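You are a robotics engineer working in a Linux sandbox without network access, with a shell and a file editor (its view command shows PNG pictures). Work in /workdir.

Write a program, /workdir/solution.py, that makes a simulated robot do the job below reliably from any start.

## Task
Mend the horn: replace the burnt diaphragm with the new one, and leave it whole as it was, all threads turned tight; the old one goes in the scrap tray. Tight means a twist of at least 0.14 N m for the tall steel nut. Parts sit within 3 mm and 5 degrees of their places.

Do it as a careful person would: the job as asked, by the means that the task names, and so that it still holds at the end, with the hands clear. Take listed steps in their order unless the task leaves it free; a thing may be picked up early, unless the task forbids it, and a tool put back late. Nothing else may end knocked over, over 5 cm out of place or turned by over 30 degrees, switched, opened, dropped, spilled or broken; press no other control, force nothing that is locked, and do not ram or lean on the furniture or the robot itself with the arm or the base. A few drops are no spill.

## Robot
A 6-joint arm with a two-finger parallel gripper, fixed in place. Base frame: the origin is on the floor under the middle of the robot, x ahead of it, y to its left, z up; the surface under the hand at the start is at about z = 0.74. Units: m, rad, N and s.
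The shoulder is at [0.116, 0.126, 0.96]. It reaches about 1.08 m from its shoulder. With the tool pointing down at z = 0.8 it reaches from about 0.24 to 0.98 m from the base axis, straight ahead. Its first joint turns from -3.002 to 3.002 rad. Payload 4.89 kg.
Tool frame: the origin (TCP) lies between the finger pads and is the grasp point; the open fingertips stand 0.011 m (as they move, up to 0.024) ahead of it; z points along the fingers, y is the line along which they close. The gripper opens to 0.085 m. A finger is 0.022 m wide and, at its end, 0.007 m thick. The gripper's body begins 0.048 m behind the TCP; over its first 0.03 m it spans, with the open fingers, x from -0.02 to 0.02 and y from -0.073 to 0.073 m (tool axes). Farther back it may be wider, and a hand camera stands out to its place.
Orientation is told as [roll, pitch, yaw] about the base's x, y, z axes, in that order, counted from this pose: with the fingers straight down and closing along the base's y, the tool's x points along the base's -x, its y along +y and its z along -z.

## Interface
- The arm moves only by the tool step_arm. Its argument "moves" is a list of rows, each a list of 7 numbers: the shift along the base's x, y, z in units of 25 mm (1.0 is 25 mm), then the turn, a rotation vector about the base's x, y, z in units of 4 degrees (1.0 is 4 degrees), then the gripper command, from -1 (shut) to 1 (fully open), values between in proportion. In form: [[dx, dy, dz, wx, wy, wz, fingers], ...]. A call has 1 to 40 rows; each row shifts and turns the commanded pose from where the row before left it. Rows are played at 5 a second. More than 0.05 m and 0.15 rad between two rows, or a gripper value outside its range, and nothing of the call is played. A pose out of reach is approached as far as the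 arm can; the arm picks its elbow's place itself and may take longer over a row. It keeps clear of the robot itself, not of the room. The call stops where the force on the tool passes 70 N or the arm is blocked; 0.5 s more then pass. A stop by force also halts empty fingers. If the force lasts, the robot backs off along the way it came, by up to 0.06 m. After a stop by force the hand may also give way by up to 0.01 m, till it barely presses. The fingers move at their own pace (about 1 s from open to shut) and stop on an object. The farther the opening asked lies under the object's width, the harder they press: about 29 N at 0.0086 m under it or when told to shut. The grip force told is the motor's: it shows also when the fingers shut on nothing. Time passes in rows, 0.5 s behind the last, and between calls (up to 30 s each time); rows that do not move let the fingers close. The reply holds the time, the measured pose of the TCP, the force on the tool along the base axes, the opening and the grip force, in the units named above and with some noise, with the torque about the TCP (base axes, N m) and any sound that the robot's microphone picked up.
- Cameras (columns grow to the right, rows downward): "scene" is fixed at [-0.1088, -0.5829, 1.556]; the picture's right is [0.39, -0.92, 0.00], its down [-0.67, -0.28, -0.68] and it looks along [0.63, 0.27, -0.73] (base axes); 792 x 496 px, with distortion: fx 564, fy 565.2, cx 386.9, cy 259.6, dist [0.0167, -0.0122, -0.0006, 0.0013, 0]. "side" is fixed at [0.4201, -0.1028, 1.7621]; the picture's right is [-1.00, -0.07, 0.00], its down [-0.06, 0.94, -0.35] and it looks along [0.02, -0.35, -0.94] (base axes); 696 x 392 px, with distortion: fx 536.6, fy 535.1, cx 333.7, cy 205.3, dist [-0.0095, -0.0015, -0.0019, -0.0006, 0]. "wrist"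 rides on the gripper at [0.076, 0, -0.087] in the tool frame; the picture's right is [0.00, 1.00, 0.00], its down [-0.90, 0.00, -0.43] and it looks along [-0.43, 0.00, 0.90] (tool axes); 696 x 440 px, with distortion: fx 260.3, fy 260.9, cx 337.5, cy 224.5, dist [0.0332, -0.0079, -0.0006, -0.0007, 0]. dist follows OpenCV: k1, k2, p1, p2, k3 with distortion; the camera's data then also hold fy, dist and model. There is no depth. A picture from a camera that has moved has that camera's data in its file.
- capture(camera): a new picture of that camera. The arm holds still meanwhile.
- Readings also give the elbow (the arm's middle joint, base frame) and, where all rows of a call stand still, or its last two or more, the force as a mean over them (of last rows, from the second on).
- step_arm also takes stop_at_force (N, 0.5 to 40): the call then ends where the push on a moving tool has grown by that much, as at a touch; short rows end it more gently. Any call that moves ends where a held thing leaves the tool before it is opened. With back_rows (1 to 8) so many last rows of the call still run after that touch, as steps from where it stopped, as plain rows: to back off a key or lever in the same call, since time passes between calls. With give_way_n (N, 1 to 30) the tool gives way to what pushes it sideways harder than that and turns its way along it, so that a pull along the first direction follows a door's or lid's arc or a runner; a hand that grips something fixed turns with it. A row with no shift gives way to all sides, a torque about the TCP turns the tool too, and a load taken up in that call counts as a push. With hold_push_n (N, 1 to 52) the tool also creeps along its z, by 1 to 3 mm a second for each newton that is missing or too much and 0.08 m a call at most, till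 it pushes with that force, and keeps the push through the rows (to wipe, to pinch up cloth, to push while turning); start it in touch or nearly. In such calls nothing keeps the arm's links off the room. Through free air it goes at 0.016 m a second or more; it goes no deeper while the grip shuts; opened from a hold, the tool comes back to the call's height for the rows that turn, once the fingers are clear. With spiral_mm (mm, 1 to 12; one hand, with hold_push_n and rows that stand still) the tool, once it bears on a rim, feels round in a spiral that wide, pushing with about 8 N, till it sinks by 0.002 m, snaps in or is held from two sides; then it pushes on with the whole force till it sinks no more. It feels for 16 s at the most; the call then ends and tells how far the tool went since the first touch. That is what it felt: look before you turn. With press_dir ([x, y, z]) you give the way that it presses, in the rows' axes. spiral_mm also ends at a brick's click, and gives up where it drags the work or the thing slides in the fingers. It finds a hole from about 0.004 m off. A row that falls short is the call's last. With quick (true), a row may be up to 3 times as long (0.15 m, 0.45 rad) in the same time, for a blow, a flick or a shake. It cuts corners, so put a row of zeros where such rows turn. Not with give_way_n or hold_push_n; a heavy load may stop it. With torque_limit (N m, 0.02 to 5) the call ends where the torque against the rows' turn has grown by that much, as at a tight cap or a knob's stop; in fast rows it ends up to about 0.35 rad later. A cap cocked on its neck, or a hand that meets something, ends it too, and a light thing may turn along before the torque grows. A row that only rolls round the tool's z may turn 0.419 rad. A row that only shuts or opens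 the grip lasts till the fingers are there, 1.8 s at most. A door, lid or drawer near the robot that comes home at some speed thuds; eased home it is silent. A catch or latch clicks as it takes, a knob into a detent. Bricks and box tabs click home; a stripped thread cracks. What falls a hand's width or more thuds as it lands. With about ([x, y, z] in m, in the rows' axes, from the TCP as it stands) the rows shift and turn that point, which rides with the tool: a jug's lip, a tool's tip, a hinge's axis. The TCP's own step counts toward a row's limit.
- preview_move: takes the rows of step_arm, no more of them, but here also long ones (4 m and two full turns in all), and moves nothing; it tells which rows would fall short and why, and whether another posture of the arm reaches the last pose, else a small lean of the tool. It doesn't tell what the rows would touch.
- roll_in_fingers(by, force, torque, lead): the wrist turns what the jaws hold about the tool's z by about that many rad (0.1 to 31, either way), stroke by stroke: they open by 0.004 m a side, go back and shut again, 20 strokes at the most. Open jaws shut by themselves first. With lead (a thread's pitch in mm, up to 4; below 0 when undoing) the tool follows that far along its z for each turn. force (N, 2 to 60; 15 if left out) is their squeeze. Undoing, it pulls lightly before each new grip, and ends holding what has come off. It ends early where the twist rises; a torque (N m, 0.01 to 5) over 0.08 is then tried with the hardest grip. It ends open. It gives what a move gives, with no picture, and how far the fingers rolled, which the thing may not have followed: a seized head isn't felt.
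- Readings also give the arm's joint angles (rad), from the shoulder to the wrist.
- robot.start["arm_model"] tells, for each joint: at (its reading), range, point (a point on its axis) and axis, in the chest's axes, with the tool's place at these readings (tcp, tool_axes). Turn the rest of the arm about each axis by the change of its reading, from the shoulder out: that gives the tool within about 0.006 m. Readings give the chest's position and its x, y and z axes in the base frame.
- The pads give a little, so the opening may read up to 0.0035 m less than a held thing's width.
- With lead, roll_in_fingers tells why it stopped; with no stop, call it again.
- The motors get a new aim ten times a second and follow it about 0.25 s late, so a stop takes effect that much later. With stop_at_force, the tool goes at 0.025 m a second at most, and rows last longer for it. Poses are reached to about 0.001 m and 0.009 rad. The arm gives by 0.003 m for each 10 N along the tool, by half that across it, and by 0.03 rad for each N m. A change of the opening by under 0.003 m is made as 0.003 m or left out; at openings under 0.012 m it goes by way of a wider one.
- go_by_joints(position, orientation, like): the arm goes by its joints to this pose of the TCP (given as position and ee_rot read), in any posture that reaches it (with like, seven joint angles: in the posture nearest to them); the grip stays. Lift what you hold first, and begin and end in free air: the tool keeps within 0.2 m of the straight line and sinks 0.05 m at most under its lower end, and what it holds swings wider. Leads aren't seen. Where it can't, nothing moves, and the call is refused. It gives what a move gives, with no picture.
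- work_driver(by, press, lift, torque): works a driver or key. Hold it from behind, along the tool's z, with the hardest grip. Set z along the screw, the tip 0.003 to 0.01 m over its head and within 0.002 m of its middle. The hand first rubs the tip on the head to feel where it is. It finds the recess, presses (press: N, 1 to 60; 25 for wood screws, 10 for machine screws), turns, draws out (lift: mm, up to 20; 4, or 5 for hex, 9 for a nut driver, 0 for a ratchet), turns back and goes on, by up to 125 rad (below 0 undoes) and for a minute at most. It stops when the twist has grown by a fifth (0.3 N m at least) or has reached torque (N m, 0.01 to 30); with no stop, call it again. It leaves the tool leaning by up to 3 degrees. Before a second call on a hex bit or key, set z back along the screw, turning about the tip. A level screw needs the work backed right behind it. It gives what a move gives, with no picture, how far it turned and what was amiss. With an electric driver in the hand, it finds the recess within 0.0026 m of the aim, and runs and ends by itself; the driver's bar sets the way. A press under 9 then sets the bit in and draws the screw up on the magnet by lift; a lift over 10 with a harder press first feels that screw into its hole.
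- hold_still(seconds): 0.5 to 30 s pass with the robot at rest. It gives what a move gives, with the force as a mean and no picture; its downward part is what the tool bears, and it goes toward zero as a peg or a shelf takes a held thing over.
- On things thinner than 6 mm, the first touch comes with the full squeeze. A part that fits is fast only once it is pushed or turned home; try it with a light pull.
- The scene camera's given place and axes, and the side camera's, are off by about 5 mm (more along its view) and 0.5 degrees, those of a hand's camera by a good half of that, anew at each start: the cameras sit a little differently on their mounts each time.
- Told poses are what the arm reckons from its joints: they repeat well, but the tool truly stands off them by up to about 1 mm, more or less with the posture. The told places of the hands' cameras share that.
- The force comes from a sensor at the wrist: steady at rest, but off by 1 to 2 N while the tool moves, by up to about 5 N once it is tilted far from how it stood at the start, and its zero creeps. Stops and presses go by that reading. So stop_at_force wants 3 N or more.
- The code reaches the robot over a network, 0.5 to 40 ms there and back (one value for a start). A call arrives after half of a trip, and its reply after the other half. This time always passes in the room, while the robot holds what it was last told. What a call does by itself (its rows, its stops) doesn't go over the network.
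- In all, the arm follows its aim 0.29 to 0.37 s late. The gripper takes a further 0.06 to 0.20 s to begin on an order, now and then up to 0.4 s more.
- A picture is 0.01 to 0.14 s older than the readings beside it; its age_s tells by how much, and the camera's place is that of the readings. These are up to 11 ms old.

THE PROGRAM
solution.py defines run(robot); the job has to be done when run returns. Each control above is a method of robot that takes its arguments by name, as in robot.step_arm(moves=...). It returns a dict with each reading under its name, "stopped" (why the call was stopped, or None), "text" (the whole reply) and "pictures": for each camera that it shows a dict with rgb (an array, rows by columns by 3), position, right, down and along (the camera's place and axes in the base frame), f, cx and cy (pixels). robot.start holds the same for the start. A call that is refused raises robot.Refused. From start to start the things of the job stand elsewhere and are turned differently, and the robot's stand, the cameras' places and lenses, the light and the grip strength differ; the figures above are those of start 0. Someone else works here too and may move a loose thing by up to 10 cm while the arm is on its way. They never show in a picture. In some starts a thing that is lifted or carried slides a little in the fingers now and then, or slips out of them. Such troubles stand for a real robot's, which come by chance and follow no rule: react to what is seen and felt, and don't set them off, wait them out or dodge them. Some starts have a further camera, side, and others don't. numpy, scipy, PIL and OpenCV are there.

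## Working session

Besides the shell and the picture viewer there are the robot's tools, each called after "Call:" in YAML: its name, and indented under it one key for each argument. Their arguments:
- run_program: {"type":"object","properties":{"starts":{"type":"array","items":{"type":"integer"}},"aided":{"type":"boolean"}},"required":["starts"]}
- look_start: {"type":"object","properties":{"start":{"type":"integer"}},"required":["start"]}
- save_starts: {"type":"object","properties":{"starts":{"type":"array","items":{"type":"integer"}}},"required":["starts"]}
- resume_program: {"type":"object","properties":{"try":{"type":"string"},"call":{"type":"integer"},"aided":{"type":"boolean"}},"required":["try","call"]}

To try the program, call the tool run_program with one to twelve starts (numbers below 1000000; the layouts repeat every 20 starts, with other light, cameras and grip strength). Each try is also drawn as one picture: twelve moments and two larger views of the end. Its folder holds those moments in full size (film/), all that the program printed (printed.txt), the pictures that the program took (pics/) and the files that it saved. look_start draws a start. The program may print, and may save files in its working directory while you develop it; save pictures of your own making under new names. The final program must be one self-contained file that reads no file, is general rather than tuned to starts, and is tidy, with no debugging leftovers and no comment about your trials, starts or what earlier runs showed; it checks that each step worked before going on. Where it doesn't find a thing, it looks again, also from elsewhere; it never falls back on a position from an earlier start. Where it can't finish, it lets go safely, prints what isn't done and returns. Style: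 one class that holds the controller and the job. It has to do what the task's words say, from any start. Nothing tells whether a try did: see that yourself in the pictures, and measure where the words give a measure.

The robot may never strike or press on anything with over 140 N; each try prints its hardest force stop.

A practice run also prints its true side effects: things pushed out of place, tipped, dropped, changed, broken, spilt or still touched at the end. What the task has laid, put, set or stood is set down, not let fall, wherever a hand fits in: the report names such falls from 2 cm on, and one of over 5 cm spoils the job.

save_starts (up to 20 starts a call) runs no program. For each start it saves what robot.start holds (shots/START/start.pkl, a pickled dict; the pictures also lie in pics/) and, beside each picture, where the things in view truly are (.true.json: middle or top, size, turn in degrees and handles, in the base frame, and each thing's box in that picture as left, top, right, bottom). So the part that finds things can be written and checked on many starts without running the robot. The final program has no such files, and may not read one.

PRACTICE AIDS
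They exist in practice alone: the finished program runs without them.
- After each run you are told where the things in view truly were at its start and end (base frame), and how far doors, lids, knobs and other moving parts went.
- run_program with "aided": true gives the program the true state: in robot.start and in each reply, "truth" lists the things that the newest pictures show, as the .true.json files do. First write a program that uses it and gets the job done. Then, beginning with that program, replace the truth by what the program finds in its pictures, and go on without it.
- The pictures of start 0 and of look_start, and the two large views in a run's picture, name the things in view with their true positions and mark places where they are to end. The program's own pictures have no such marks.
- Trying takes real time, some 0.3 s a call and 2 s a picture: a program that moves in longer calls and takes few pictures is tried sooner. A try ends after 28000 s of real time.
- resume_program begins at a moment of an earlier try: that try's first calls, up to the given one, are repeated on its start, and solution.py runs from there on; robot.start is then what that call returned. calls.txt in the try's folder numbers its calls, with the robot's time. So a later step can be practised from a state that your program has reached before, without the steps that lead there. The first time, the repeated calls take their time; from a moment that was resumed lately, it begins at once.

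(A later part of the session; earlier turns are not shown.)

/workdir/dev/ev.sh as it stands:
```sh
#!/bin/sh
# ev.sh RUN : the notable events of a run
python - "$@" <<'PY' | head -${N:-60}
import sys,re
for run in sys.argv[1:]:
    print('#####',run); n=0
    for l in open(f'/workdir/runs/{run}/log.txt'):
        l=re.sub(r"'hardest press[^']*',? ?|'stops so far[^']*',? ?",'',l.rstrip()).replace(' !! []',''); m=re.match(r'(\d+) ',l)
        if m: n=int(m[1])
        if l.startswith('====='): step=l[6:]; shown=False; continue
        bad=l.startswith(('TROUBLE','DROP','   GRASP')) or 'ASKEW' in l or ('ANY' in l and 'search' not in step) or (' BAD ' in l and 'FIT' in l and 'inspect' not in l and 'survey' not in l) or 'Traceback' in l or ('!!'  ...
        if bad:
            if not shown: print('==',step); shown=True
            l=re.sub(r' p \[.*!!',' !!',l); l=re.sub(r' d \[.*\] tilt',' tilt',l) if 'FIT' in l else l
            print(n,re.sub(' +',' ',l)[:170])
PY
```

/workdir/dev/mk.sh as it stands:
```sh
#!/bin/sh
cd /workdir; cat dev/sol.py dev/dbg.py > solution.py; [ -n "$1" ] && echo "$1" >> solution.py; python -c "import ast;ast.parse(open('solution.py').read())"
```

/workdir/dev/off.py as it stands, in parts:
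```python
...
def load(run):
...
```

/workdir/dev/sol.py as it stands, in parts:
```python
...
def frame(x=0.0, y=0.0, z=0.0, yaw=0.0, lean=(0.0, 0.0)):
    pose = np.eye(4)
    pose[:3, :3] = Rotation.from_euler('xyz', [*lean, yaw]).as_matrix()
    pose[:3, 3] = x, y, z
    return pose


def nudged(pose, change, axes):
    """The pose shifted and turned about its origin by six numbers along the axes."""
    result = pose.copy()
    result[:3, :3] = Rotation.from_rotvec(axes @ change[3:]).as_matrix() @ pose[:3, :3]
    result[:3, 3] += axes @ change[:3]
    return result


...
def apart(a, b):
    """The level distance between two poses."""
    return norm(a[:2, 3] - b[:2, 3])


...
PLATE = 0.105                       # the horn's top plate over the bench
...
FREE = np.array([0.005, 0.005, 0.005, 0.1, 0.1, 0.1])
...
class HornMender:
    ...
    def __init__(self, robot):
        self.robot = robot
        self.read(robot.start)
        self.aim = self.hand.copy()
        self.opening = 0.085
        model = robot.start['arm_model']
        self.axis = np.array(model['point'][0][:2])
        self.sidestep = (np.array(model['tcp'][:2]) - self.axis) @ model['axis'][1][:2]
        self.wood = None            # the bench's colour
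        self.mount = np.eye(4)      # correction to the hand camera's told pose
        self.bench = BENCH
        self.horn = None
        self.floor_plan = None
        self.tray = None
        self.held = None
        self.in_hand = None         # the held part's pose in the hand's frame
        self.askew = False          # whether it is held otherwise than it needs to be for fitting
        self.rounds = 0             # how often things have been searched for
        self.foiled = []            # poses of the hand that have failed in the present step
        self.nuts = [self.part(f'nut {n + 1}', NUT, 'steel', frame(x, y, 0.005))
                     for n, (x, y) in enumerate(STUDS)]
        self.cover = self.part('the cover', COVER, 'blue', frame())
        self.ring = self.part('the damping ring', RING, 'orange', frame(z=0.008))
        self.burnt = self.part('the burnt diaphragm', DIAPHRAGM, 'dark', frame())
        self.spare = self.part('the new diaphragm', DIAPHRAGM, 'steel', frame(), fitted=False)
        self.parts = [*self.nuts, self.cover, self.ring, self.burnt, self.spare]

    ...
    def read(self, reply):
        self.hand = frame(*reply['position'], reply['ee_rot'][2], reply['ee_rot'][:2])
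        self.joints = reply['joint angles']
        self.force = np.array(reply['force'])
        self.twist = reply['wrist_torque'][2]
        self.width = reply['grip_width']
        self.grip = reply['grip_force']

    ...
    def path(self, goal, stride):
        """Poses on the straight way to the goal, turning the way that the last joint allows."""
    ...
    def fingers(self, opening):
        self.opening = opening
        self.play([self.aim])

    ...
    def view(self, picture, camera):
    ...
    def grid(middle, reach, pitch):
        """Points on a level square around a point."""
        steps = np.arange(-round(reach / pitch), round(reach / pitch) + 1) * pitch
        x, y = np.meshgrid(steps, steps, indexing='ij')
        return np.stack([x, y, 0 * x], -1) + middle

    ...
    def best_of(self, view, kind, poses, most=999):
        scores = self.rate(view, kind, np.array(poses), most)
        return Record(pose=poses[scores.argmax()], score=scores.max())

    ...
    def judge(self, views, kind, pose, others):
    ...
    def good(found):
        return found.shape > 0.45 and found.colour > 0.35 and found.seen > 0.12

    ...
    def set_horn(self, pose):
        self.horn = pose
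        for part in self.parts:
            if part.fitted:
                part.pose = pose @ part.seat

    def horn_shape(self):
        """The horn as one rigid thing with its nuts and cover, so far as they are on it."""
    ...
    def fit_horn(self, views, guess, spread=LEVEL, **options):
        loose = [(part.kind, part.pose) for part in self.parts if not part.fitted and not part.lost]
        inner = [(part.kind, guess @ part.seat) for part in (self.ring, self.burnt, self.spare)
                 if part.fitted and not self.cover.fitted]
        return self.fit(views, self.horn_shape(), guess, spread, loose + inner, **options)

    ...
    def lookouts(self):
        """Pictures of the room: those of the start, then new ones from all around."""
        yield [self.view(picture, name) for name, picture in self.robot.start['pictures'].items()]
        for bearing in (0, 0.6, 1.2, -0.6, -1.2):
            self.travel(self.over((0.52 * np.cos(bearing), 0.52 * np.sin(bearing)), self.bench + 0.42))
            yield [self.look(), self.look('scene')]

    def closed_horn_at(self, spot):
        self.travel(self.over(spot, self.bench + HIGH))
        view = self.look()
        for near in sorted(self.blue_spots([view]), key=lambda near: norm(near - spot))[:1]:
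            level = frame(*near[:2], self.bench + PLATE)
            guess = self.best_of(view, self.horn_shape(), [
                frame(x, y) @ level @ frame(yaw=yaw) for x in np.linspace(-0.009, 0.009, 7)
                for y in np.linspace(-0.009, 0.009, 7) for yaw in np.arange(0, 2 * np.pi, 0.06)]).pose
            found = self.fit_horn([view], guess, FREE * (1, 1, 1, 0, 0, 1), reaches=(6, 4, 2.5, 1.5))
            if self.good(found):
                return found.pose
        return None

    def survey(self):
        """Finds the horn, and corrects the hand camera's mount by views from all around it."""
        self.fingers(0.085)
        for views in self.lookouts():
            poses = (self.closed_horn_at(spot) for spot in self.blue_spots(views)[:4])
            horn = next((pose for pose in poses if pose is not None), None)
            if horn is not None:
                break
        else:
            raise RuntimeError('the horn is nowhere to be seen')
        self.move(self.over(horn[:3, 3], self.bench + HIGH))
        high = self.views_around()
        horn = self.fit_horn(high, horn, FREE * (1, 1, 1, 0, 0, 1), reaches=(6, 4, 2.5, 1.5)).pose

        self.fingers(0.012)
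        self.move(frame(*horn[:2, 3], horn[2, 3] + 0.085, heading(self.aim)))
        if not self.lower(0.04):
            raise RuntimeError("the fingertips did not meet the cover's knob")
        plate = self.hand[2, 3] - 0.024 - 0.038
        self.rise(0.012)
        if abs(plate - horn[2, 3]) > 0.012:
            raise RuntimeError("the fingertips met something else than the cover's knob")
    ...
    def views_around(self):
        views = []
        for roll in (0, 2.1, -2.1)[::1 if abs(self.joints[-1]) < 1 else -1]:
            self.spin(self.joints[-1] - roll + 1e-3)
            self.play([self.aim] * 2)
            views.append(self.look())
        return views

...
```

View /workdir/runs/029_start3/film.png

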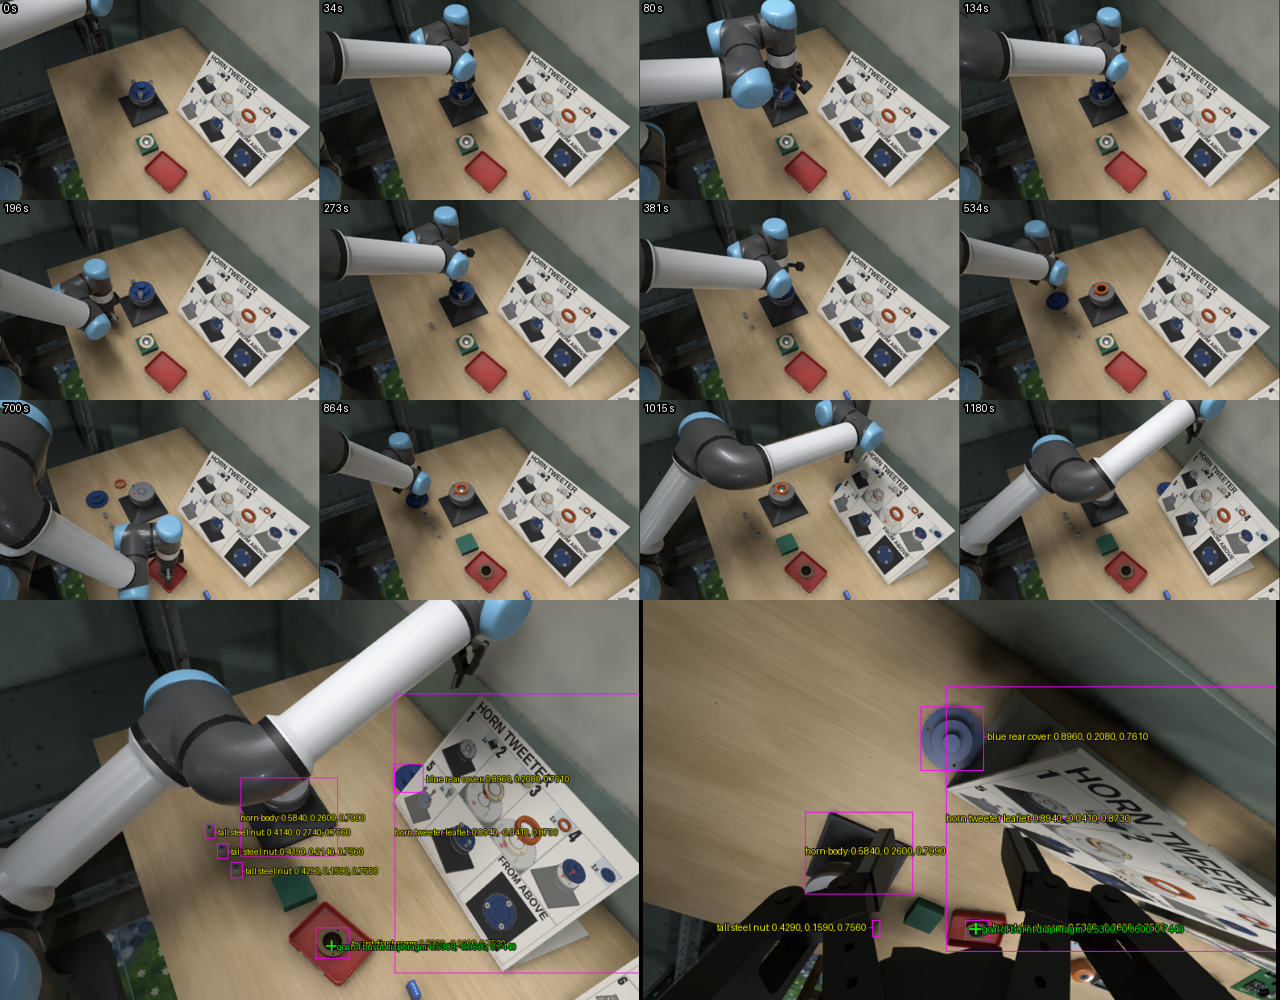

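```bash
cd /workdir; grep -n "FIT" runs/029_start15/log.txt | head -14 | cut -c1-210; python - <<'E'
import pickle,sys,glob,numpy as np
sys.path.insert(0,'dev'); import sol; from sol import *
np.set_printoptions(precision=2,suppress=True)
for run in sorted(glob.glob('runs/02[4-9]_start*/fits.pkl')):
    fits,states,V=pickle.load(open(run,'rb'))
    m=states[0][1]['mount']; f=[f for f in fits if f['k'].get('calibrate')][-1]
    ap=[f['found'].shape for f in fits if 'approach' in f['stack'] and f['name']=='steel nut'][:3]
    print(run[5:-9],'mount',m[:3,3]*1000,np.degrees(Rotation.from_matrix(m[:3,:3]).as_rotvec()),'bench %.4f'%states[0][1]['bench'],'shape %.2f'%f['found'].shape,np.array(ap))
E
```

```text
6:   FIT horn body fit_horn<closed_horn_at<<genexpr> GOOD shape 0.75 col 1.00 seen 0.71 d [-2.57 -0.26  6.51] [ 0.    0.   -0.21] tilt 0.0 ERR [-6.11  0.32  6.51] yaw -0.2 tilt 0
17:   FIT horn body fit_horn<survey<logged BAD shape 0.42 col 0.83 seen 0.70 d [-0.43 -0.3   1.96] [ 0.    0.   -0.19] tilt 0.0 ERR [-6.54  0.03  8.47] yaw -0.4 tilt 0
32:   FIT horn body fit_horn<survey<logged GOOD shape 0.49 col 0.91 seen 0.68 d [ 4.29 -0.12  0.  ] [0.   0.   0.15] tilt 0.0 ERR [-2.25 -0.12  0.4 ] yaw -0.2 tilt 0
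68:   FIT steel nut measure<approach<unscrew GOOD shape 0.68 col 1.00 seen 0.76 d [0.37 0.5  0.  ] [ 0.  0. -0.] tilt 0.0 ERR [-1.88  0.2   0.9 ] yaw -0.2 tilt 0
112:   FIT steel nut fit<inspect<inspect GOOD shape 0.67 col 1.00 seen 0.71 d [-1.3  -0.49  0.  ] [-0. -0.  0.] tilt 0.2 ERR [0.89 0.64 0.5 ] yaw 111.1 tilt 2
113:   FIT steel nut fit<inspect<inspect GOOD shape 0.71 col 1.00 seen 0.74 d [-3.17 -0.73  1.15] [-0.    2.15  0.  ] tilt 2.3 ERR [2.15 0.79 1.65] yaw 111.1 tilt 2
114:   FIT steel nut fit<inspect<inspect GOOD shape 0.71 col 1.00 seen 0.74 d [-0.3  -0.73  1.21] [-0.   -1.26 -0.  ] tilt 2.3 ERR [2.2  0.79 1.71] yaw 111.1 tilt 2
122:   FIT steel nut fit<inspect<inspect GOOD shape 0.62 col 1.00 seen 0.71 d [-0.55  0.4   0.  ] [-0. -0. -0.] tilt 0.1 ERR [-1.63 -0.46  0.2 ] yaw 111.1 tilt 2
123:   FIT steel nut fit<inspect<inspect GOOD shape 0.66 col 1.00 seen 0.75 d [-2.14  0.35  0.92] [-0.    1.88  0.  ] tilt 1.8 ERR [-2.58 -0.9   1.11] yaw 111.1 tilt 2
124:   FIT steel nut fit<inspect<inspect GOOD shape 0.66 col 1.00 seen 0.75 d [-2.25  0.36  3.44] [-0.   -1.42  0.  ] tilt 1.9 ERR [-2.46 -0.84  0.89] yaw 111.1 tilt 2
132:   FIT steel nut measure<set_down<park GOOD shape 0.64 col 1.00 seen 0.78 d [-1.2  -0.08  0.  ] [ 0.  0. -0.] tilt 0.0 ERR [-2.49 -0.27  0.9 ] yaw 110.8 tilt 0
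139:   FIT steel nut measure<approach<unscrew GOOD shape 0.82 col 1.00 seen 0.76 d [-0.26  0.28  0.  ] [ 0.  0. -0.] tilt 0.0 ERR [-2.35 -0.38  0.9 ] yaw -0.2 tilt 0
183:   FIT steel nut fit<inspect<inspect GOOD shape 0.61 col 1.00 seen 0.71 d [-1.39 -0.36  0.  ] [ 0.  0. -0.] tilt 0.3 ERR [1.37 0.46 0.5 ] yaw 110.9 tilt 4
184:   FIT steel nut fit<inspect<inspect GOOD shape 0.74 col 1.00 seen 0.75 d [-3.3  -0.28 -0.15] [-0.    4.81 -0.  ] tilt 4.6 ERR [1.89 0.4  0.28] yaw 110.9 tilt 4
024_start0 mount [-0.59 -2.    7.01] [-0.3   0.35 -0.27] bench 0.7399 shape 0.78 [0.76 0.88 0.79]
024_start12 mount [ 0.14 -0.63  1.63] [-0.4  -0.07  0.04] bench 0.7408 shape 0.75 [0.7  0.55 0.59]
024_start18 mount [-0.36 -2.23  2.34] [ 0.06  0.05 -0.05] bench 0.7403 shape 0.77 [0.65 0.68 0.87]
024_start2 mount [-2.84  2.4   3.45] [-0.13  0.16 -0.12] bench 0.7398 shape 0.77 [0.65 0.83 0.64]
024_start3 mount [ 0.7   3.11 -6.2 ] [0.17 0.07 0.05] bench 0.7403 shape 0.75 [0.64 0.64 0.66]
024_start6 mount [-0.53  2.47 -4.84] [-0.05  0.07  0.13] bench 0.7402 shape 0.74 [0.62 0.7  0.82]
025_start10 mount [ 2.54 -1.88 -0.62] [0.01 0.45 0.24] bench 0.7407 shape 0.73 [0.73 0.79 0.59]
025_start12 mount [-0.17 -0.7   1.83] [-0.38  0.05 -0.23] bench 0.7406 shape 0.75 [0.73 0.59 0.69]
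025_start14 mount [ 2.01 -0.93  3.03] [-0.51  0.38  0.11] bench 0.7402 shape 0.73 [0.72 0.8  0.79]
025_start16 mount [1.99 2.63 1.41] [ 0.28 -0.16 -0.23] bench 0.7403 shape 0.76 [0.72 0.84 0.77]
025_start2 mount [-2.6   1.84  3.52] [-0.21  0.07  0.12] bench 0.7397 shape 0.77 [0.64 0.84 0.69]
025_start6 mount [-0.39  2.47 -5.07] [-0.08  0.06  0.06] bench 0.7403 shape 0.74 [0.62 0.8  0.78]
027_start29 mount [-0.62  0.15  5.25] [-0.39  0.31  0.11] bench 0.7402 shape 0.76 [0.63 0.82 0.79]
029_start0 mount [ 0.22 -2.13  6.81] [-0.36  0.11  0.23] bench 0.7401 shape 0.78 [0.73 0.84 0.78]
029_start15 mount [-1.82 -0.35  6.86] [-0.19  0.05  0.04] bench 0.7404 shape 0.49 [0.68 0.82 0.77]
029_start18 mount [-0.55 -2.01  2.29] [ 0.09  0.09 -0.05] bench 0.7403 shape 0.77 [0.68 0.86 0.82]
029_start3 mount [ 0.75  3.18 -6.04] [0.21 0.07 0.04] bench 0.7403 shape 0.76 [0.63 0.83 0.78]
029_start7 mount [-0.85  0.97 -0.51] [ 0.   -0.1   0.13] bench 0.7414 shape 0.75 [0.71 0.77 0.75]
029_start9 mount [-1.23 -0.19 -1.49] [ 0.04 -0.18 -0.25] bench 0.7401 shape 0.73 [0.69 0.71 0.81]
```

```bash
cd /workdir; python - <<'E'
s=open('dev/sol.py').read()
def rep(a,b):
    global s
    assert s.count(a)==1,a
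    s=s.replace(a,b)
rep("""            found = self.fit_horn([view], guess, FREE * (1, 1, 1, 0, 0, 1), reaches=(6, 4, 2.5, 1.5))
            if self.good(found):
                return found.pose
        return None
""","""            found = self.sight_horn(view, guess)
            if self.good(found):
                return found.pose
        return None

    def sight_horn(self, view, guess):
        \"\"\"The fit of the closed horn in this view alone, a good way around the guess.\"\"\"
        shifts = self.grid(0, 0.018, 0.0015) + np.linspace(-0.012, 0.012, 5)[:, None, None, None] * (0, 0, 1)
        poses = np.tile(guess, (shifts.size // 3, 1, 1))
        poses[:, :3, 3] += shifts.reshape(-1, 3)
        guess = self.best_of(view, self.horn_shape(), poses, 120).pose
        return self.fit_horn([view], guess, FREE * (1, 1, 1, 0, 0, 1), reaches=(6, 4, 2.5, 1.5))

    def calibrate(self, views, horn):
        \"\"\"Corrects the hand camera's mount till all the views show the horn in one place, at the given height.\"\"\"
        alone = [self.sight_horn(view, horn) for view in views]
        effects = np.vstack([np.c_[-view.told[:3, :3], np.eye(3)[:, :2]] for view in views])
        offsets = np.concatenate([(found.pose - horn)[:3, 3] for found in alone])
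        shifts = np.linalg.lstsq(effects, offsets, rcond=None)[0]
        self.mount = frame(*shifts[:3])
        found = self.fit_horn(views, frame(*shifts[3:]) @ horn, reaches=(4, 3, 2, 1.5, 1.5), calibrate=True)
        if not self.good(found) or found.shape < 0.88 * np.median([one.shape for one in alone]):
            raise RuntimeError('the views of the horn disagree')
        return found.pose
""")
rep("""        horn = self.fit_horn(high, horn, FREE * (1, 1, 1, 0, 0, 1), reaches=(6, 4, 2.5, 1.5)).pose
""","""        horn[:3, 3] = np.mean([self.sight_horn(view, horn).pose[:3, 3] for view in high], 0)
""")
rep("""        self.mount = np.eye(4)
        found = self.fit_horn(high + self.views_around(), horn, reaches=(8, 6, 4, 3, 2, 1.5, 1.5), calibrate=True)
        if not self.good(found):
            raise RuntimeError('the views of the horn disagree')
        self.bench = plate - PLATE
        self.set_horn(found.pose)
""","""        self.set_horn(self.calibrate(high + self.views_around(), horn))
        self.bench = plate - PLATE
""")
rep("""        self.fingers(0.085)
        for views in self.lookouts():
            poses = (self.closed_horn_at""","""        self.mount = np.eye(4)
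        self.fingers(0.085)
        for views in self.lookouts():
            poses = (self.closed_horn_at""")
open('dev/sol.py','w').write(s)
E
grep -n "plate - horn" dev/sol.py; head -30 dev/t16.py; nproc
```

```text
653:        if abs(plate - horn[2, 3]) > 0.012:
# replay sightings offline
from off import *
import sys
def sights(run):
    m,fits,view,state,views=load(run)
    try: S=pickle.load(open(f'runs/{run}/sights.pkl','rb'))
    except Exception: return
    for s in S:
        if len(s['n'])<3: continue
        st=[x for k,x in _states(run) if k<=s['n'][0]][-1]
        for k in ('wood','floor_plan','tray'): setattr(m,k,st[k])
        m.mount,m.bench,m.horn,ps=pickle.loads(s['state'])
        for a,b in zip(m.parts,ps): a.pose,a.fitted,a.lost=b
        vs=[view(n) for n in s['n'][-3:]]
        yield m,s,vs,m.parts[s['part']]
_c={}
def _states(run):
    import off
    if run not in _c: _c[run]=off._U(open(f'runs/{run}/fits.pkl','rb')).load()[1]
    return _c[run]
NAME={'nut':'steel nut','the cover':'cover','the damping ring':'damping','the burnt diaphragm':'burnt','the new diaphragm':'new'}
if __name__=='__main__':
    for run in sys.argv[1:]:
        for m,s,vs,part in sights(run):
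            print(run,s['n'],part.name,'h %.3f r %.3f'%(s['height'],s['reach']),s['point'])
            if run==sys.argv[1] and s['n'][0]<40: print(vs[-1].truth)
2
```

```bash
cd /workdir; sed -i 's/abs(plate - horn\[2, 3\]) > 0.012/abs(plate - horn[2, 3]) > 0.016/' dev/sol.py; cat dev/off.py | head -40; cat > dev/t18.py <<'E'
# replay the survey's calibration, with added mount errors
from off import *
import sys,glob,time,os
rng=np.random.default_rng(int(sys.argv[1]))
for run in sys.argv[2:]:
    m,fits,view,state,views=load(run)
    f=[f for f in fits if f['k'].get('calibrate')][-1]; out=[]
    true=[t for t in f['truth'] if t['name']=='horn body'][0]
    for p in m.parts[:6]: p.fitted=True; p.lost=False
    m.parts[6].lost=True
    for trial in range(3):
        vs=[view(n) for n in f['n']]
        extra=np.eye(4) if trial==0 else f['mount1']@inv(nudged(np.eye(4),rng.normal(size=6)*[.003,.003,.006,.006,.006,.006],np.eye(3)))
        vs=[Record(**{**vars(v),'told':v.told@extra}) for v in vs]
        m.mount=np.eye(4); t0=time.time()
        guess=frame(*true['centre'][:2],0.845,np.radians(true['yaw']+90)+rng.normal()*0.01)
        horn=m.sight_horn(vs[0],guess).pose
        horn[:3,3]=np.mean([m.sight_horn(v,horn).pose[:3,3] for v in vs[:3]],0); e0=(horn-guess)[:3,3]*1000
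        horn[2,3]=f['guess'][2,3]
        try:
            pose=m.calibrate(vs,horn); sh=m.judge(vs,m.horn_shape(),pose,[]).shape
            out.append('first %.1f dz %5.1f | err %.1f shape %.2f dm %.1f'%(norm(e0[:2]),e0[2],apart(pose,guess)*1000,sh,1000*norm((extra@m.mount-f['mount1'])[:3,3])))
        except RuntimeError as e: out.append('FAIL')
    print(run.ljust(12),'  ##  '.join(out),'%.0fs'%(time.time()-t0),flush=True)
E
R=$(ls runs/02[4-9]_start*/fits.pkl | cut -d/ -f2); A=$(echo "$R" | awk 'NR%2'); B=$(echo "$R" | awk 'NR%2==0'); (timeout 560 python dev/t18.py 1 $A > /tmp/a.txt 2>&1 &) ; timeout 560 python dev/t18.py 2 $B; sleep 20; cat /tmp/a.txt
```

```text
import sys,pickle,json,glob,time,re; sys.path.insert(0,'dev')
from sol import *
import sol
np.set_printoptions(linewidth=200,suppress=True,precision=2)
class Fake:
    Refused=KeyError
    def __init__(s,n): s.start=pickle.load(open(f'shots/{n%20}/start.pkl','rb'))
def mender(n):
    m=HornMender(Fake(n)); v=m.view(m.robot.start['pictures']['wrist'],'wrist'); m.cam=inv(m.hand)@v.told; return m
def vload(m,f,w=.085):
    o=pickle.load(open(f,'rb')); v=m.view(o['pictures']['wrist'],'wrist'); v.hand=v.told@inv(m.cam); v.width=w; v.truth=o.get('truth'); return v
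def overlay(m,v,kind,pose,others=(),size=480):
    e=m.edges_in_sight(v,kind,pose,others); al=m.project(v,apply(pose,kind.edges[:,:3])); uv=m.project(v,apply(pose,e[:,:3]))
    c=(al.min(0)+al.max(0))/2; h=(al.max(0)-al.min(0)).max()/2*1.25+6; k=size/2/h
    M=np.array([[k,0,size/2-k*c[0]],[0,k,size/2-k*c[1]]]); im=cv2.warpAffine((v.rgb[...,::-1]/255)**.65*255,M,(size,size),flags=cv2.INTER_CUBIC).clip(0,255).astype(np.uint8)
    for a in uv: cv2.circle(im,tuple(int(z*16) for z in M@np.r_[a,1]),20,(0,255,0),-1,16,4)
    return im
def sheet(ims,f='dev/a.png',cols=4):
    ims=list(ims)
    while len(ims)%cols: ims.append(ims[0]*0)
    cv2.imwrite(f,np.vstack([np.hstack(ims[i:i+cols]) for i in range(0,len(ims),cols)]))
class _U(pickle.Unpickler):
    def find_class(s,mod,name):
        return getattr(sol,name) if name in ('HornMender',) else super().find_class(mod,name)
def load(run):
    fits,states,views=_U(open(f'runs/{run}/fits.pkl','rb')).load()
    m=HornMender(Fake(int(run.split('start')[1])))
    def view(n):
        d=views[n]; p=dict(d['picture'],rgb=cv2.imdecode(d['png'],1)); v=m.view(p,'wrist'); v.hand=d['hand']; v.width=d['width']; v.truth=d['truth']; v.n=n; return v
    def state(n):
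        st=[s for k,s in states if k<=n][-1]
        for k in ('mount','bench','horn','wood','floor_plan','tray'): setattr(m,k,st[k])
        for a,b in zip(m.parts,st['parts']): a.pose,a.fitted,a.lost=b.pose,b.fitted,b.lost
    return m,fits,view,state,views
024_start12  first 0.6 dz   2.9 | err 0.5 shape 0.75 dm 0.0  ##  first 0.4 dz -10.6 | err 0.5 shape 0.75 dm 0.4  ##  first 0.6 dz   6.8 | err 0.5 shape 0.75 dm 0.3 2s
024_start2   first 0.7 dz   2.0 | err 0.6 shape 0.77 dm 0.1  ##  first 0.6 dz   1.7 | err 0.6 shape 0.77 dm 0.2  ##  first 0.9 dz   6.6 | err 0.6 shape 0.77 dm 0.0 2s
024_start6   first 0.5 dz  -5.3 | err 0.5 shape 0.74 dm 0.0  ##  first 0.5 dz   2.6 | err 0.5 shape 0.74 dm 0.2  ##  first 0.7 dz   3.0 | err 0.5 shape 0.74 dm 0.4 2s
025_start12  first 0.6 dz   2.8 | err 0.5 shape 0.75 dm 0.0  ##  first 0.5 dz -11.0 | err 0.5 shape 0.75 dm 0.5  ##  first 0.5 dz   7.6 | err 0.5 shape 0.75 dm 0.1 2s
025_start16  first 0.4 dz   0.6 | err 0.3 shape 0.76 dm 0.0  ##  first 0.3 dz   0.5 | err 0.3 shape 0.76 dm 0.2  ##  first 0.3 dz   8.4 | err 0.3 shape 0.76 dm 0.5 2s
025_start6   first 0.5 dz  -5.2 | err 0.5 shape 0.74 dm 0.0  ##  first 0.5 dz   0.0 | err 0.5 shape 0.74 dm 0.2  ##  first 0.5 dz   0.8 | err 0.6 shape 0.74 dm 0.4 2s
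029_start0   first 0.7 dz   7.2 | err 0.6 shape 0.78 dm 0.0  ##  first 0.8 dz  -4.7 | err 0.6 shape 0.78 dm 0.3  ##  first 0.8 dz  -7.3 | err 0.6 shape 0.78 dm 0.1 2s
029_start18  first 0.2 dz   3.3 | err 0.1 shape 0.77 dm 0.0  ##  first 0.2 dz  11.4 | err 0.1 shape 0.77 dm 0.5  ##  first 0.2 dz  -0.7 | err 0.1 shape 0.77 dm 0.1 2s
029_start7   first 2.0 dz   0.7 | err 1.6 shape 0.75 dm 0.0  ##  first 1.6 dz   6.1 | err 1.6 shape 0.75 dm 0.2  ##  first 1.9 dz   2.6 | err 1.6 shape 0.75 dm 0.8 2s
024_start0   first 0.8 dz   7.0 | err 0.6 shape 0.78 dm 0.0  ##  first 0.8 dz  -7.4 | err 0.6 shape 0.78 dm 0.2  ##  first 0.8 dz  -0.5 | err 0.6 shape 0.78 dm 0.5 2s
024_start18  first 0.1 dz   3.3 | err 0.1 shape 0.77 dm 0.0  ##  first 0.2 dz  -3.6 | err 0.1 shape 0.77 dm 0.0  ##  first 0.2 dz  -6.5 | err 0.1 shape 0.77 dm 0.3 2s
024_start3   first 0.5 dz  -6.8 | err 0.4 shape 0.75 dm 0.0  ##  first 0.4 dz  11.7 | err 0.4 shape 0.75 dm 0.4  ##  first 0.5 dz  -6.4 | err 0.4 shape 0.75 dm 0.4 2s
025_start10  first 0.4 dz   1.4 | err 0.2 shape 0.73 dm 0.1  ##  first 0.2 dz   4.6 | err 0.2 shape 0.73 dm 0.5  ##  first 0.2 dz  -6.3 | err 0.2 shape 0.73 dm 0.6 2s
025_start14  first 1.0 dz   3.3 | err 1.0 shape 0.73 dm 0.1  ##  first 1.1 dz  -5.0 | err 1.0 shape 0.73 dm 0.2  ##  first 1.1 dz   6.1 | err 1.0 shape 0.73 dm 0.5 2s
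025_start2   first 0.7 dz   2.2 | err 0.7 shape 0.77 dm 0.0  ##  first 0.7 dz   1.3 | err 0.7 shape 0.77 dm 0.1  ##  first 0.7 dz   2.3 | err 0.7 shape 0.77 dm 0.1 2s
027_start29  first 0.3 dz   5.1 | err 0.2 shape 0.76 dm 0.0  ##  first 0.2 dz  -0.3 | err 0.2 shape 0.76 dm 0.5  ##  first 0.3 dz  -4.1 | err 0.2 shape 0.76 dm 0.3 2s
029_start15  first 0.8 dz   6.7 | err 0.8 shape 0.75 dm 1.9  ##  first 0.8 dz  11.8 | err 0.8 shape 0.75 dm 1.9  ##  first 0.8 dz   0.4 | err 0.8 shape 0.75 dm 2.0 2s
029_start3   first 0.4 dz  -6.8 | err 0.3 shape 0.76 dm 0.0  ##  first 0.4 dz   9.1 | err 0.3 shape 0.76 dm 0.3  ##  first 0.4 dz  -1.2 | err 0.3 shape 0.76 dm 0.2 2s
029_start9   first 0.2 dz  -1.5 | err 0.2 shape 0.73 dm 0.1  ##  first 0.3 dz   1.3 | err 0.2 shape 0.73 dm 1.0  ##  first 0.2 dz  -3.2 | err 0.2 shape 0.73 dm 0.2 2s
```

```bash
cd /workdir; cp dev/sol.py dev/sol_v7.py; N=200 sh dev/ev.sh 029_start15 | tail -n +61 | grep -v "ANY high" | cut -c1-170 | head -40; N=100 sh dev/ev.sh 029_start0 029_start7 | grep -v "ANY high" | cut -c1-150 | head -70
```

```text
924  GRASP nut 1 at [-195.98 -37.29 -99.17] tilt 90 cost 4.5 lean 0.00 roll 0.4 overlap 0.0000
935  INHAND steel nut true [-10.16 0.16 -17.2 ] yaw -180 tilt 90 before [-11.32 -0.01 -20.27] after [-10.74 1.13 -20.27] yaw 90.0 tilt 90.0 ASKEW
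941  INHAND steel nut true [ -9.59 0.2 -16.66] yaw 180 tilt 90 before [-10.74 1.13 -20.27] after [-10.8 0.77 -20.27] yaw 90.0 tilt 90.0 ASKEW
947  GRASP nut 1 at [-159.31 -7.45 -95.75] tilt 90 cost 2.7 lean 0.60 roll 1.4 overlap 0.0000
957 DROP nut 1 move<take_up<pick<pick_square<screw_on<logged from [-167.85 -1.84 -82.95]
959 TROUBLE RuntimeError('nut 1 has left the fingers')
983  ANY close merit 0.53 nut 1 at [379. 343. 746.] tilt 90 true ([0.379, 0.339, 0.749], 90)
983  GRASP nut 1 at [-155.6 62.38 -99.21] tilt 90 cost 4.6 lean 0.00 roll -0.8 overlap 0.0000
994  INHAND steel nut true [ -7.32 -0.08 -16.85] yaw -180 tilt 90 before [ -7.16 0.01 -19.66] after [ -8.08 0.38 -19.66] yaw 108.2 tilt 90.4 ASKEW
995 995 1875.5 play<move<rise<travel 9 !! ['stopped in row 5: the held thing left the tool; the commanded pose is now the measured one']
995 TROUBLE RuntimeError('nut 1 has left the fingers')
1028  ANY close merit 0.55 nut 1 at [355. 274. 746.] tilt 91 true ([0.359, 0.274, 0.749], 90)
1028  GRASP nut 1 at [-155.03 14.82 -99.3 ] tilt 90 cost 5.2 lean 0.00 roll -2.8 overlap 0.0000
1039  INHAND steel nut true [ -9.68 -0.07 -16.88] yaw -180 tilt 90 before [ -7.46 0.01 -20.18] after [ -7.46 0.01 -20.18] yaw 157.2 tilt 90.1 ASKEW
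1040 DROP nut 1 move<rise<travel<park<pick_square<screw_on<logged from [-156.77 15. -55. ]
1042 TROUBLE RuntimeError('nut 1 has left the fingers')
1075  ANY close merit 0.58 nut 1 at [354. 276. 746.] tilt 89 true ([0.359, 0.276, 0.749], 90)
1075  GRASP nut 1 at [-155.82 16.49 -98.99] tilt 90 cost 5.2 lean 0.00 roll -2.8 overlap 0.0000
1086  INHAND steel nut true [ -7.4 0.22 -17.22] yaw -179 tilt 90 before [ -7.45 -0.09 -20. ] after [ -7.45 -0.09 -20. ] yaw 88.3 tilt 89.9 ASKEW
1092  INHAND steel nut true [ -7.2 0.03 -16.93] yaw -180 tilt 90 before [ -7.45 -0.09 -20. ] after [ -7.45 -0.09 -20. ] yaw 88.3 tilt 89.9 ASKEW
1098  GRASP nut 1 at [-151.5 2.76 -95.75] tilt 90 cost 2.5 lean 0.60 roll 0.6 overlap 0.0000
1103  GRASP nut 1 at [-157.19 2.34 -95.75] tilt 90 cost 2.5 lean 0.60 roll 0.7 overlap 0.0000
1112  INHAND steel nut true [ 6.96 0.03 -27.64] yaw -1 tilt 90 before [ 3.13 0.02 -24.72] after [ 3.29 0.15 -24.72] yaw -171.5 tilt 55.7 ASKEW
1118  INHAND steel nut true [ 6.67 -0.41 -27.08] yaw -68 tilt 0 before [ 3.29 0.15 -24.72] after [ 3.85 -0.28 -24.72] yaw -171.5 tilt 55.7 ASKEW
== screw_on ['nut 2']
1307 TROUBLE RuntimeError('nut 2 does not go into its place')
== screw_on ['nut 3']
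1428  FIT steel nut measure<approach<pick BAD shape 0.08 col 0.00 seen 0.78 tilt 0.0 ERR [ 20.95 -24.74 7.9 ] yaw -42.7 tilt 90
1452  ANY close merit 0.51 nut 3 at [353. 350. 746.] tilt 91 true ([0.352, 0.346, 0.749], 90)
1452  GRASP nut 3 at [-183.26 69.79 -99.11] tilt 90 cost 4.6 lean 0.00 roll -0.7 overlap 0.0000
1463  INHAND steel nut true [ -5.9 -0.66 -17.39] yaw 0 tilt 90 before [ -7.12 0.06 -19.81] after [ -7.12 0.06 -19.81] yaw 90.2 tilt 90.0 ASKEW
1469  INHAND steel nut true [ -5.79 0.19 -16.91] yaw 0 tilt 90 before [ -7.12 0.06 -19.81] after [ -7.12 0.06 -19.81] yaw 90.2 tilt 90.0 ASKEW
1475  GRASP nut 3 at [-151.92 -8.4 -95.75] tilt 90 cost 2.5 lean 0.60 roll 0.7 overlap 0.0000
1480  GRASP nut 3 at [-157.57 -8.31 -95.75] tilt 90 cost 2.5 lean 0.60 roll 0.7 overlap 0.0000
1489  INHAND steel nut true [ 6.91 0.36 -26.95] yaw -180 tilt 90 before [ 3.54 -0.03 -24.09] after [ 3.47 0.41 -24.09] yaw -178.4 tilt 55.5 ASKEW
1495  INHAND steel nut true [ 6.6 -0.35 -26.36] yaw -112 tilt 0 before [ 3.47 0.41 -24.09] after [ 3.74 0.1 -24.09] yaw -178.4 tilt 55.5 ASKEW
1612 TROUBLE RuntimeError('nut 3 does not go into its place')
##### 029_start0
== take_off ['nut 3']
229 DROP nut 3 move<set_down<park<take_off<logged from [-159.17 -99.47 -89.4 ]
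231 TROUBLE RuntimeError('nut 3 has left the fingers')
254  ANY close merit 0.78 nut 3 at [ 415. -257. 760.] tilt 1 true ([0.414, -0.257, 0.756], 0)
266 266 512.8 play<move<rise<travel 8 !! ['heard: thud', 'stopped in row 7: the held thing left the tool; the commanded pose is now the measured one']
266 TROUBLE RuntimeError('nut 3 has left the fingers')
289  ANY close merit 0.78 nut 3 at [ 415. -256. 760.] tilt 1 true ([0.415, -0.255, 0.756], 0)
== put_on ['the damping ring']
414 DROP the damping ring move<take_up<pick<pick_square<put_on<logged from [-15.44 170.04 -85.7 ]
416 TROUBLE RuntimeError('the damping ring has left the fingers')
439  ANY close merit 0.89 the damping ring at [ 708. -170. 745.] tilt 0 true ([0.708, -0.169, 0.745], 0)
== screw_on ['nut 1']
499 499 924.9 play<move<rise<travel 8 !! ['heard: thud', 'stopped in row 8: the held thing left the tool; the commanded pose is now the measured one']
499 TROUBLE RuntimeError('nut 1 has left the fingers')
522  ANY close merit 0.77 nut 1 at [ 452. -218. 760.] tilt 0 true ([0.452, -0.218, 0.756], 0)
532 DROP nut 1 move<take_up<pick<pick_square<screw_on<logged from [-161.43 -44.98 -88.7 ]
534 TROUBLE RuntimeError('nut 1 has left the fingers')
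557  ANY close merit 0.77 nut 1 at [ 453. -217. 760.] tilt 0 true ([0.453, -0.216, 0.756], 0)
567 DROP nut 1 move<take_up<pick<pick_square<screw_on<logged from [-160.68 -43.08 -93.1 ]
569 TROUBLE RuntimeError('nut 1 has left the fingers')
592  ANY close merit 0.77 nut 1 at [ 454. -216. 760.] tilt 0 true ([0.454, -0.216, 0.756], 0)
== screw_on ['nut 2']
675 675 1260.7 play<move<rise<travel 8 !! ['stopped in row 6: the held thing left the tool; the commanded pose is now the measured one']
675 TROUBLE RuntimeError('nut 2 has left the fingers')
698  ANY close merit 0.65 nut 2 at [ 477. -135. 750.] tilt 90 true ([0.478, -0.138, 0.749], 90)
698  GRASP nut 2 at [-183.48 23.77 -95.75] tilt 90 cost 2.5 lean 0.60 roll 0.7 overlap 0.0000
709  INHAND steel nut true [ 2.86 -0.11 -24.17] yaw 0 tilt 90 before [ 2.87 -0.05 -24.6 ] after [ 3.41 0.45 -24.6 ] yaw -179.8 tilt 55.5 ASKEW
715  INHAND steel nut true [ 2.72 0.41 -23.88] yaw -23 tilt 0 before [ 3.41 0.45 -24.6 ] after [ 3.87 -0.34 -24.6 ] yaw -179.8 tilt 55.5 ASKEW
== screw_on ['nut 3']
832  INHAND steel nut true [ -1.64 0.73 -31.79] yaw -22 tilt 0 before [ -0.81 0.56 -28.7 ] after [ -2.46 0.33 -29.56] yaw 104.4 tilt 0.7 ASKEW
832 TROUBLE RuntimeError('nut 3 has slid in the fingers')
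##### 029_start7
== take_off ['nut 1']
102 DROP nut 1 move<travel<park<take_off<logged from [-41.39 -10.23 64.8 ]
104 TROUBLE RuntimeError('nut 1 has left the fingers')
127  ANY close merit 0.77 nut 1 at [545. 200. 871.] tilt 1 true ([0.544, 0.2, 0.866], 0)
136 TROUBLE RuntimeError('the fingers met something on their way to nut 1')
== take_off ['nut 2']
214 DROP nut 2 move<set_down<park<take_off<logged from [-169.85 29.66 -93. ]
216 TROUBLE RuntimeError('nut 2 has left the fingers')
239  ANY close merit 0.76 nut 2 at [417. 240. 762.] tilt 1 true ([0.415, 0.24, 0.756], 0)
249 DROP nut 2 move<take_up<pick<take_off<logged from [-169.21 29.46 -89.2 ]
251 TROUBLE RuntimeError('nut 2 has left the fingers')
274  ANY close merit 0.75 nut 2 at [416. 239. 761.] tilt 1 true ([0.415, 0.239, 0.756], 0)
287 DROP nut 2 move<travel<park<take_off<logged from [-130.88 40.89 64.5 ]
288 288 524.6 play<move<travel<park 1 !! ['heard: thud']
289 TROUBLE RuntimeError('nut 2 has left the fingers')
312  ANY close merit 0.60 nut 2 at [467. 231. 751.] tilt 91 true ([0.463, 0.233, 0.749], 90)
312  GRASP nut 2 at [-133.97 33.53 -95.75] tilt 90 cost 4.6 lean 0.00 roll 0.9 overlap 0.0000
323  INHAND steel nut true [ -7.87 -0.18 -21.32] yaw -0 tilt 90 before [ -7.23 -0.17 -19.87] after [ -7.28 -0.09 -19.87] yaw 7.3 tilt 89.8 ASKEW
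329  INHAND steel nut true [ -6.53 0.33 -21.83] yaw 0 tilt 90 before [ -7.28 -0.09 -19.87] after [ -7.95 0.07 -19.87] yaw 7.3 tilt 89.8 ASKEW
== take_off ['the damping ring']
428 428 802.1 play<feel<take_up<pick 8 !! ['stopped in row 6: the held thing left the tool; the commanded pose is now the measured one']
== screw_on ['nut 2']
628  GRASP nut 2 at [-149.7 26.23 -95.75] tilt 90 cost 2.5 lean 0.60 roll 0.6 overlap 0.0000
640  INHAND steel nut true [ 1.28 -0.08 -24.69] yaw -180 tilt 90 before [ 2.94 -0.06 -23.87] after [ 3.2 0.01 -23.87] yaw -179.5 tilt 55.7 ASKEW
646  INHAND steel nut true [ 2.85 0.19 -23.23] yaw -157 tilt 1 before [ 3.2 0.01 -23.87] after [ 3. -0.57 -23.87] yaw -179.5 tilt 55.7 ASKEW
```

```bash
cd /workdir; awk 'length>120{print FILENAME":"FNR": "length}' dev/sol.py; cp dev/sol.py solution.py
```

```text
(no output)
```

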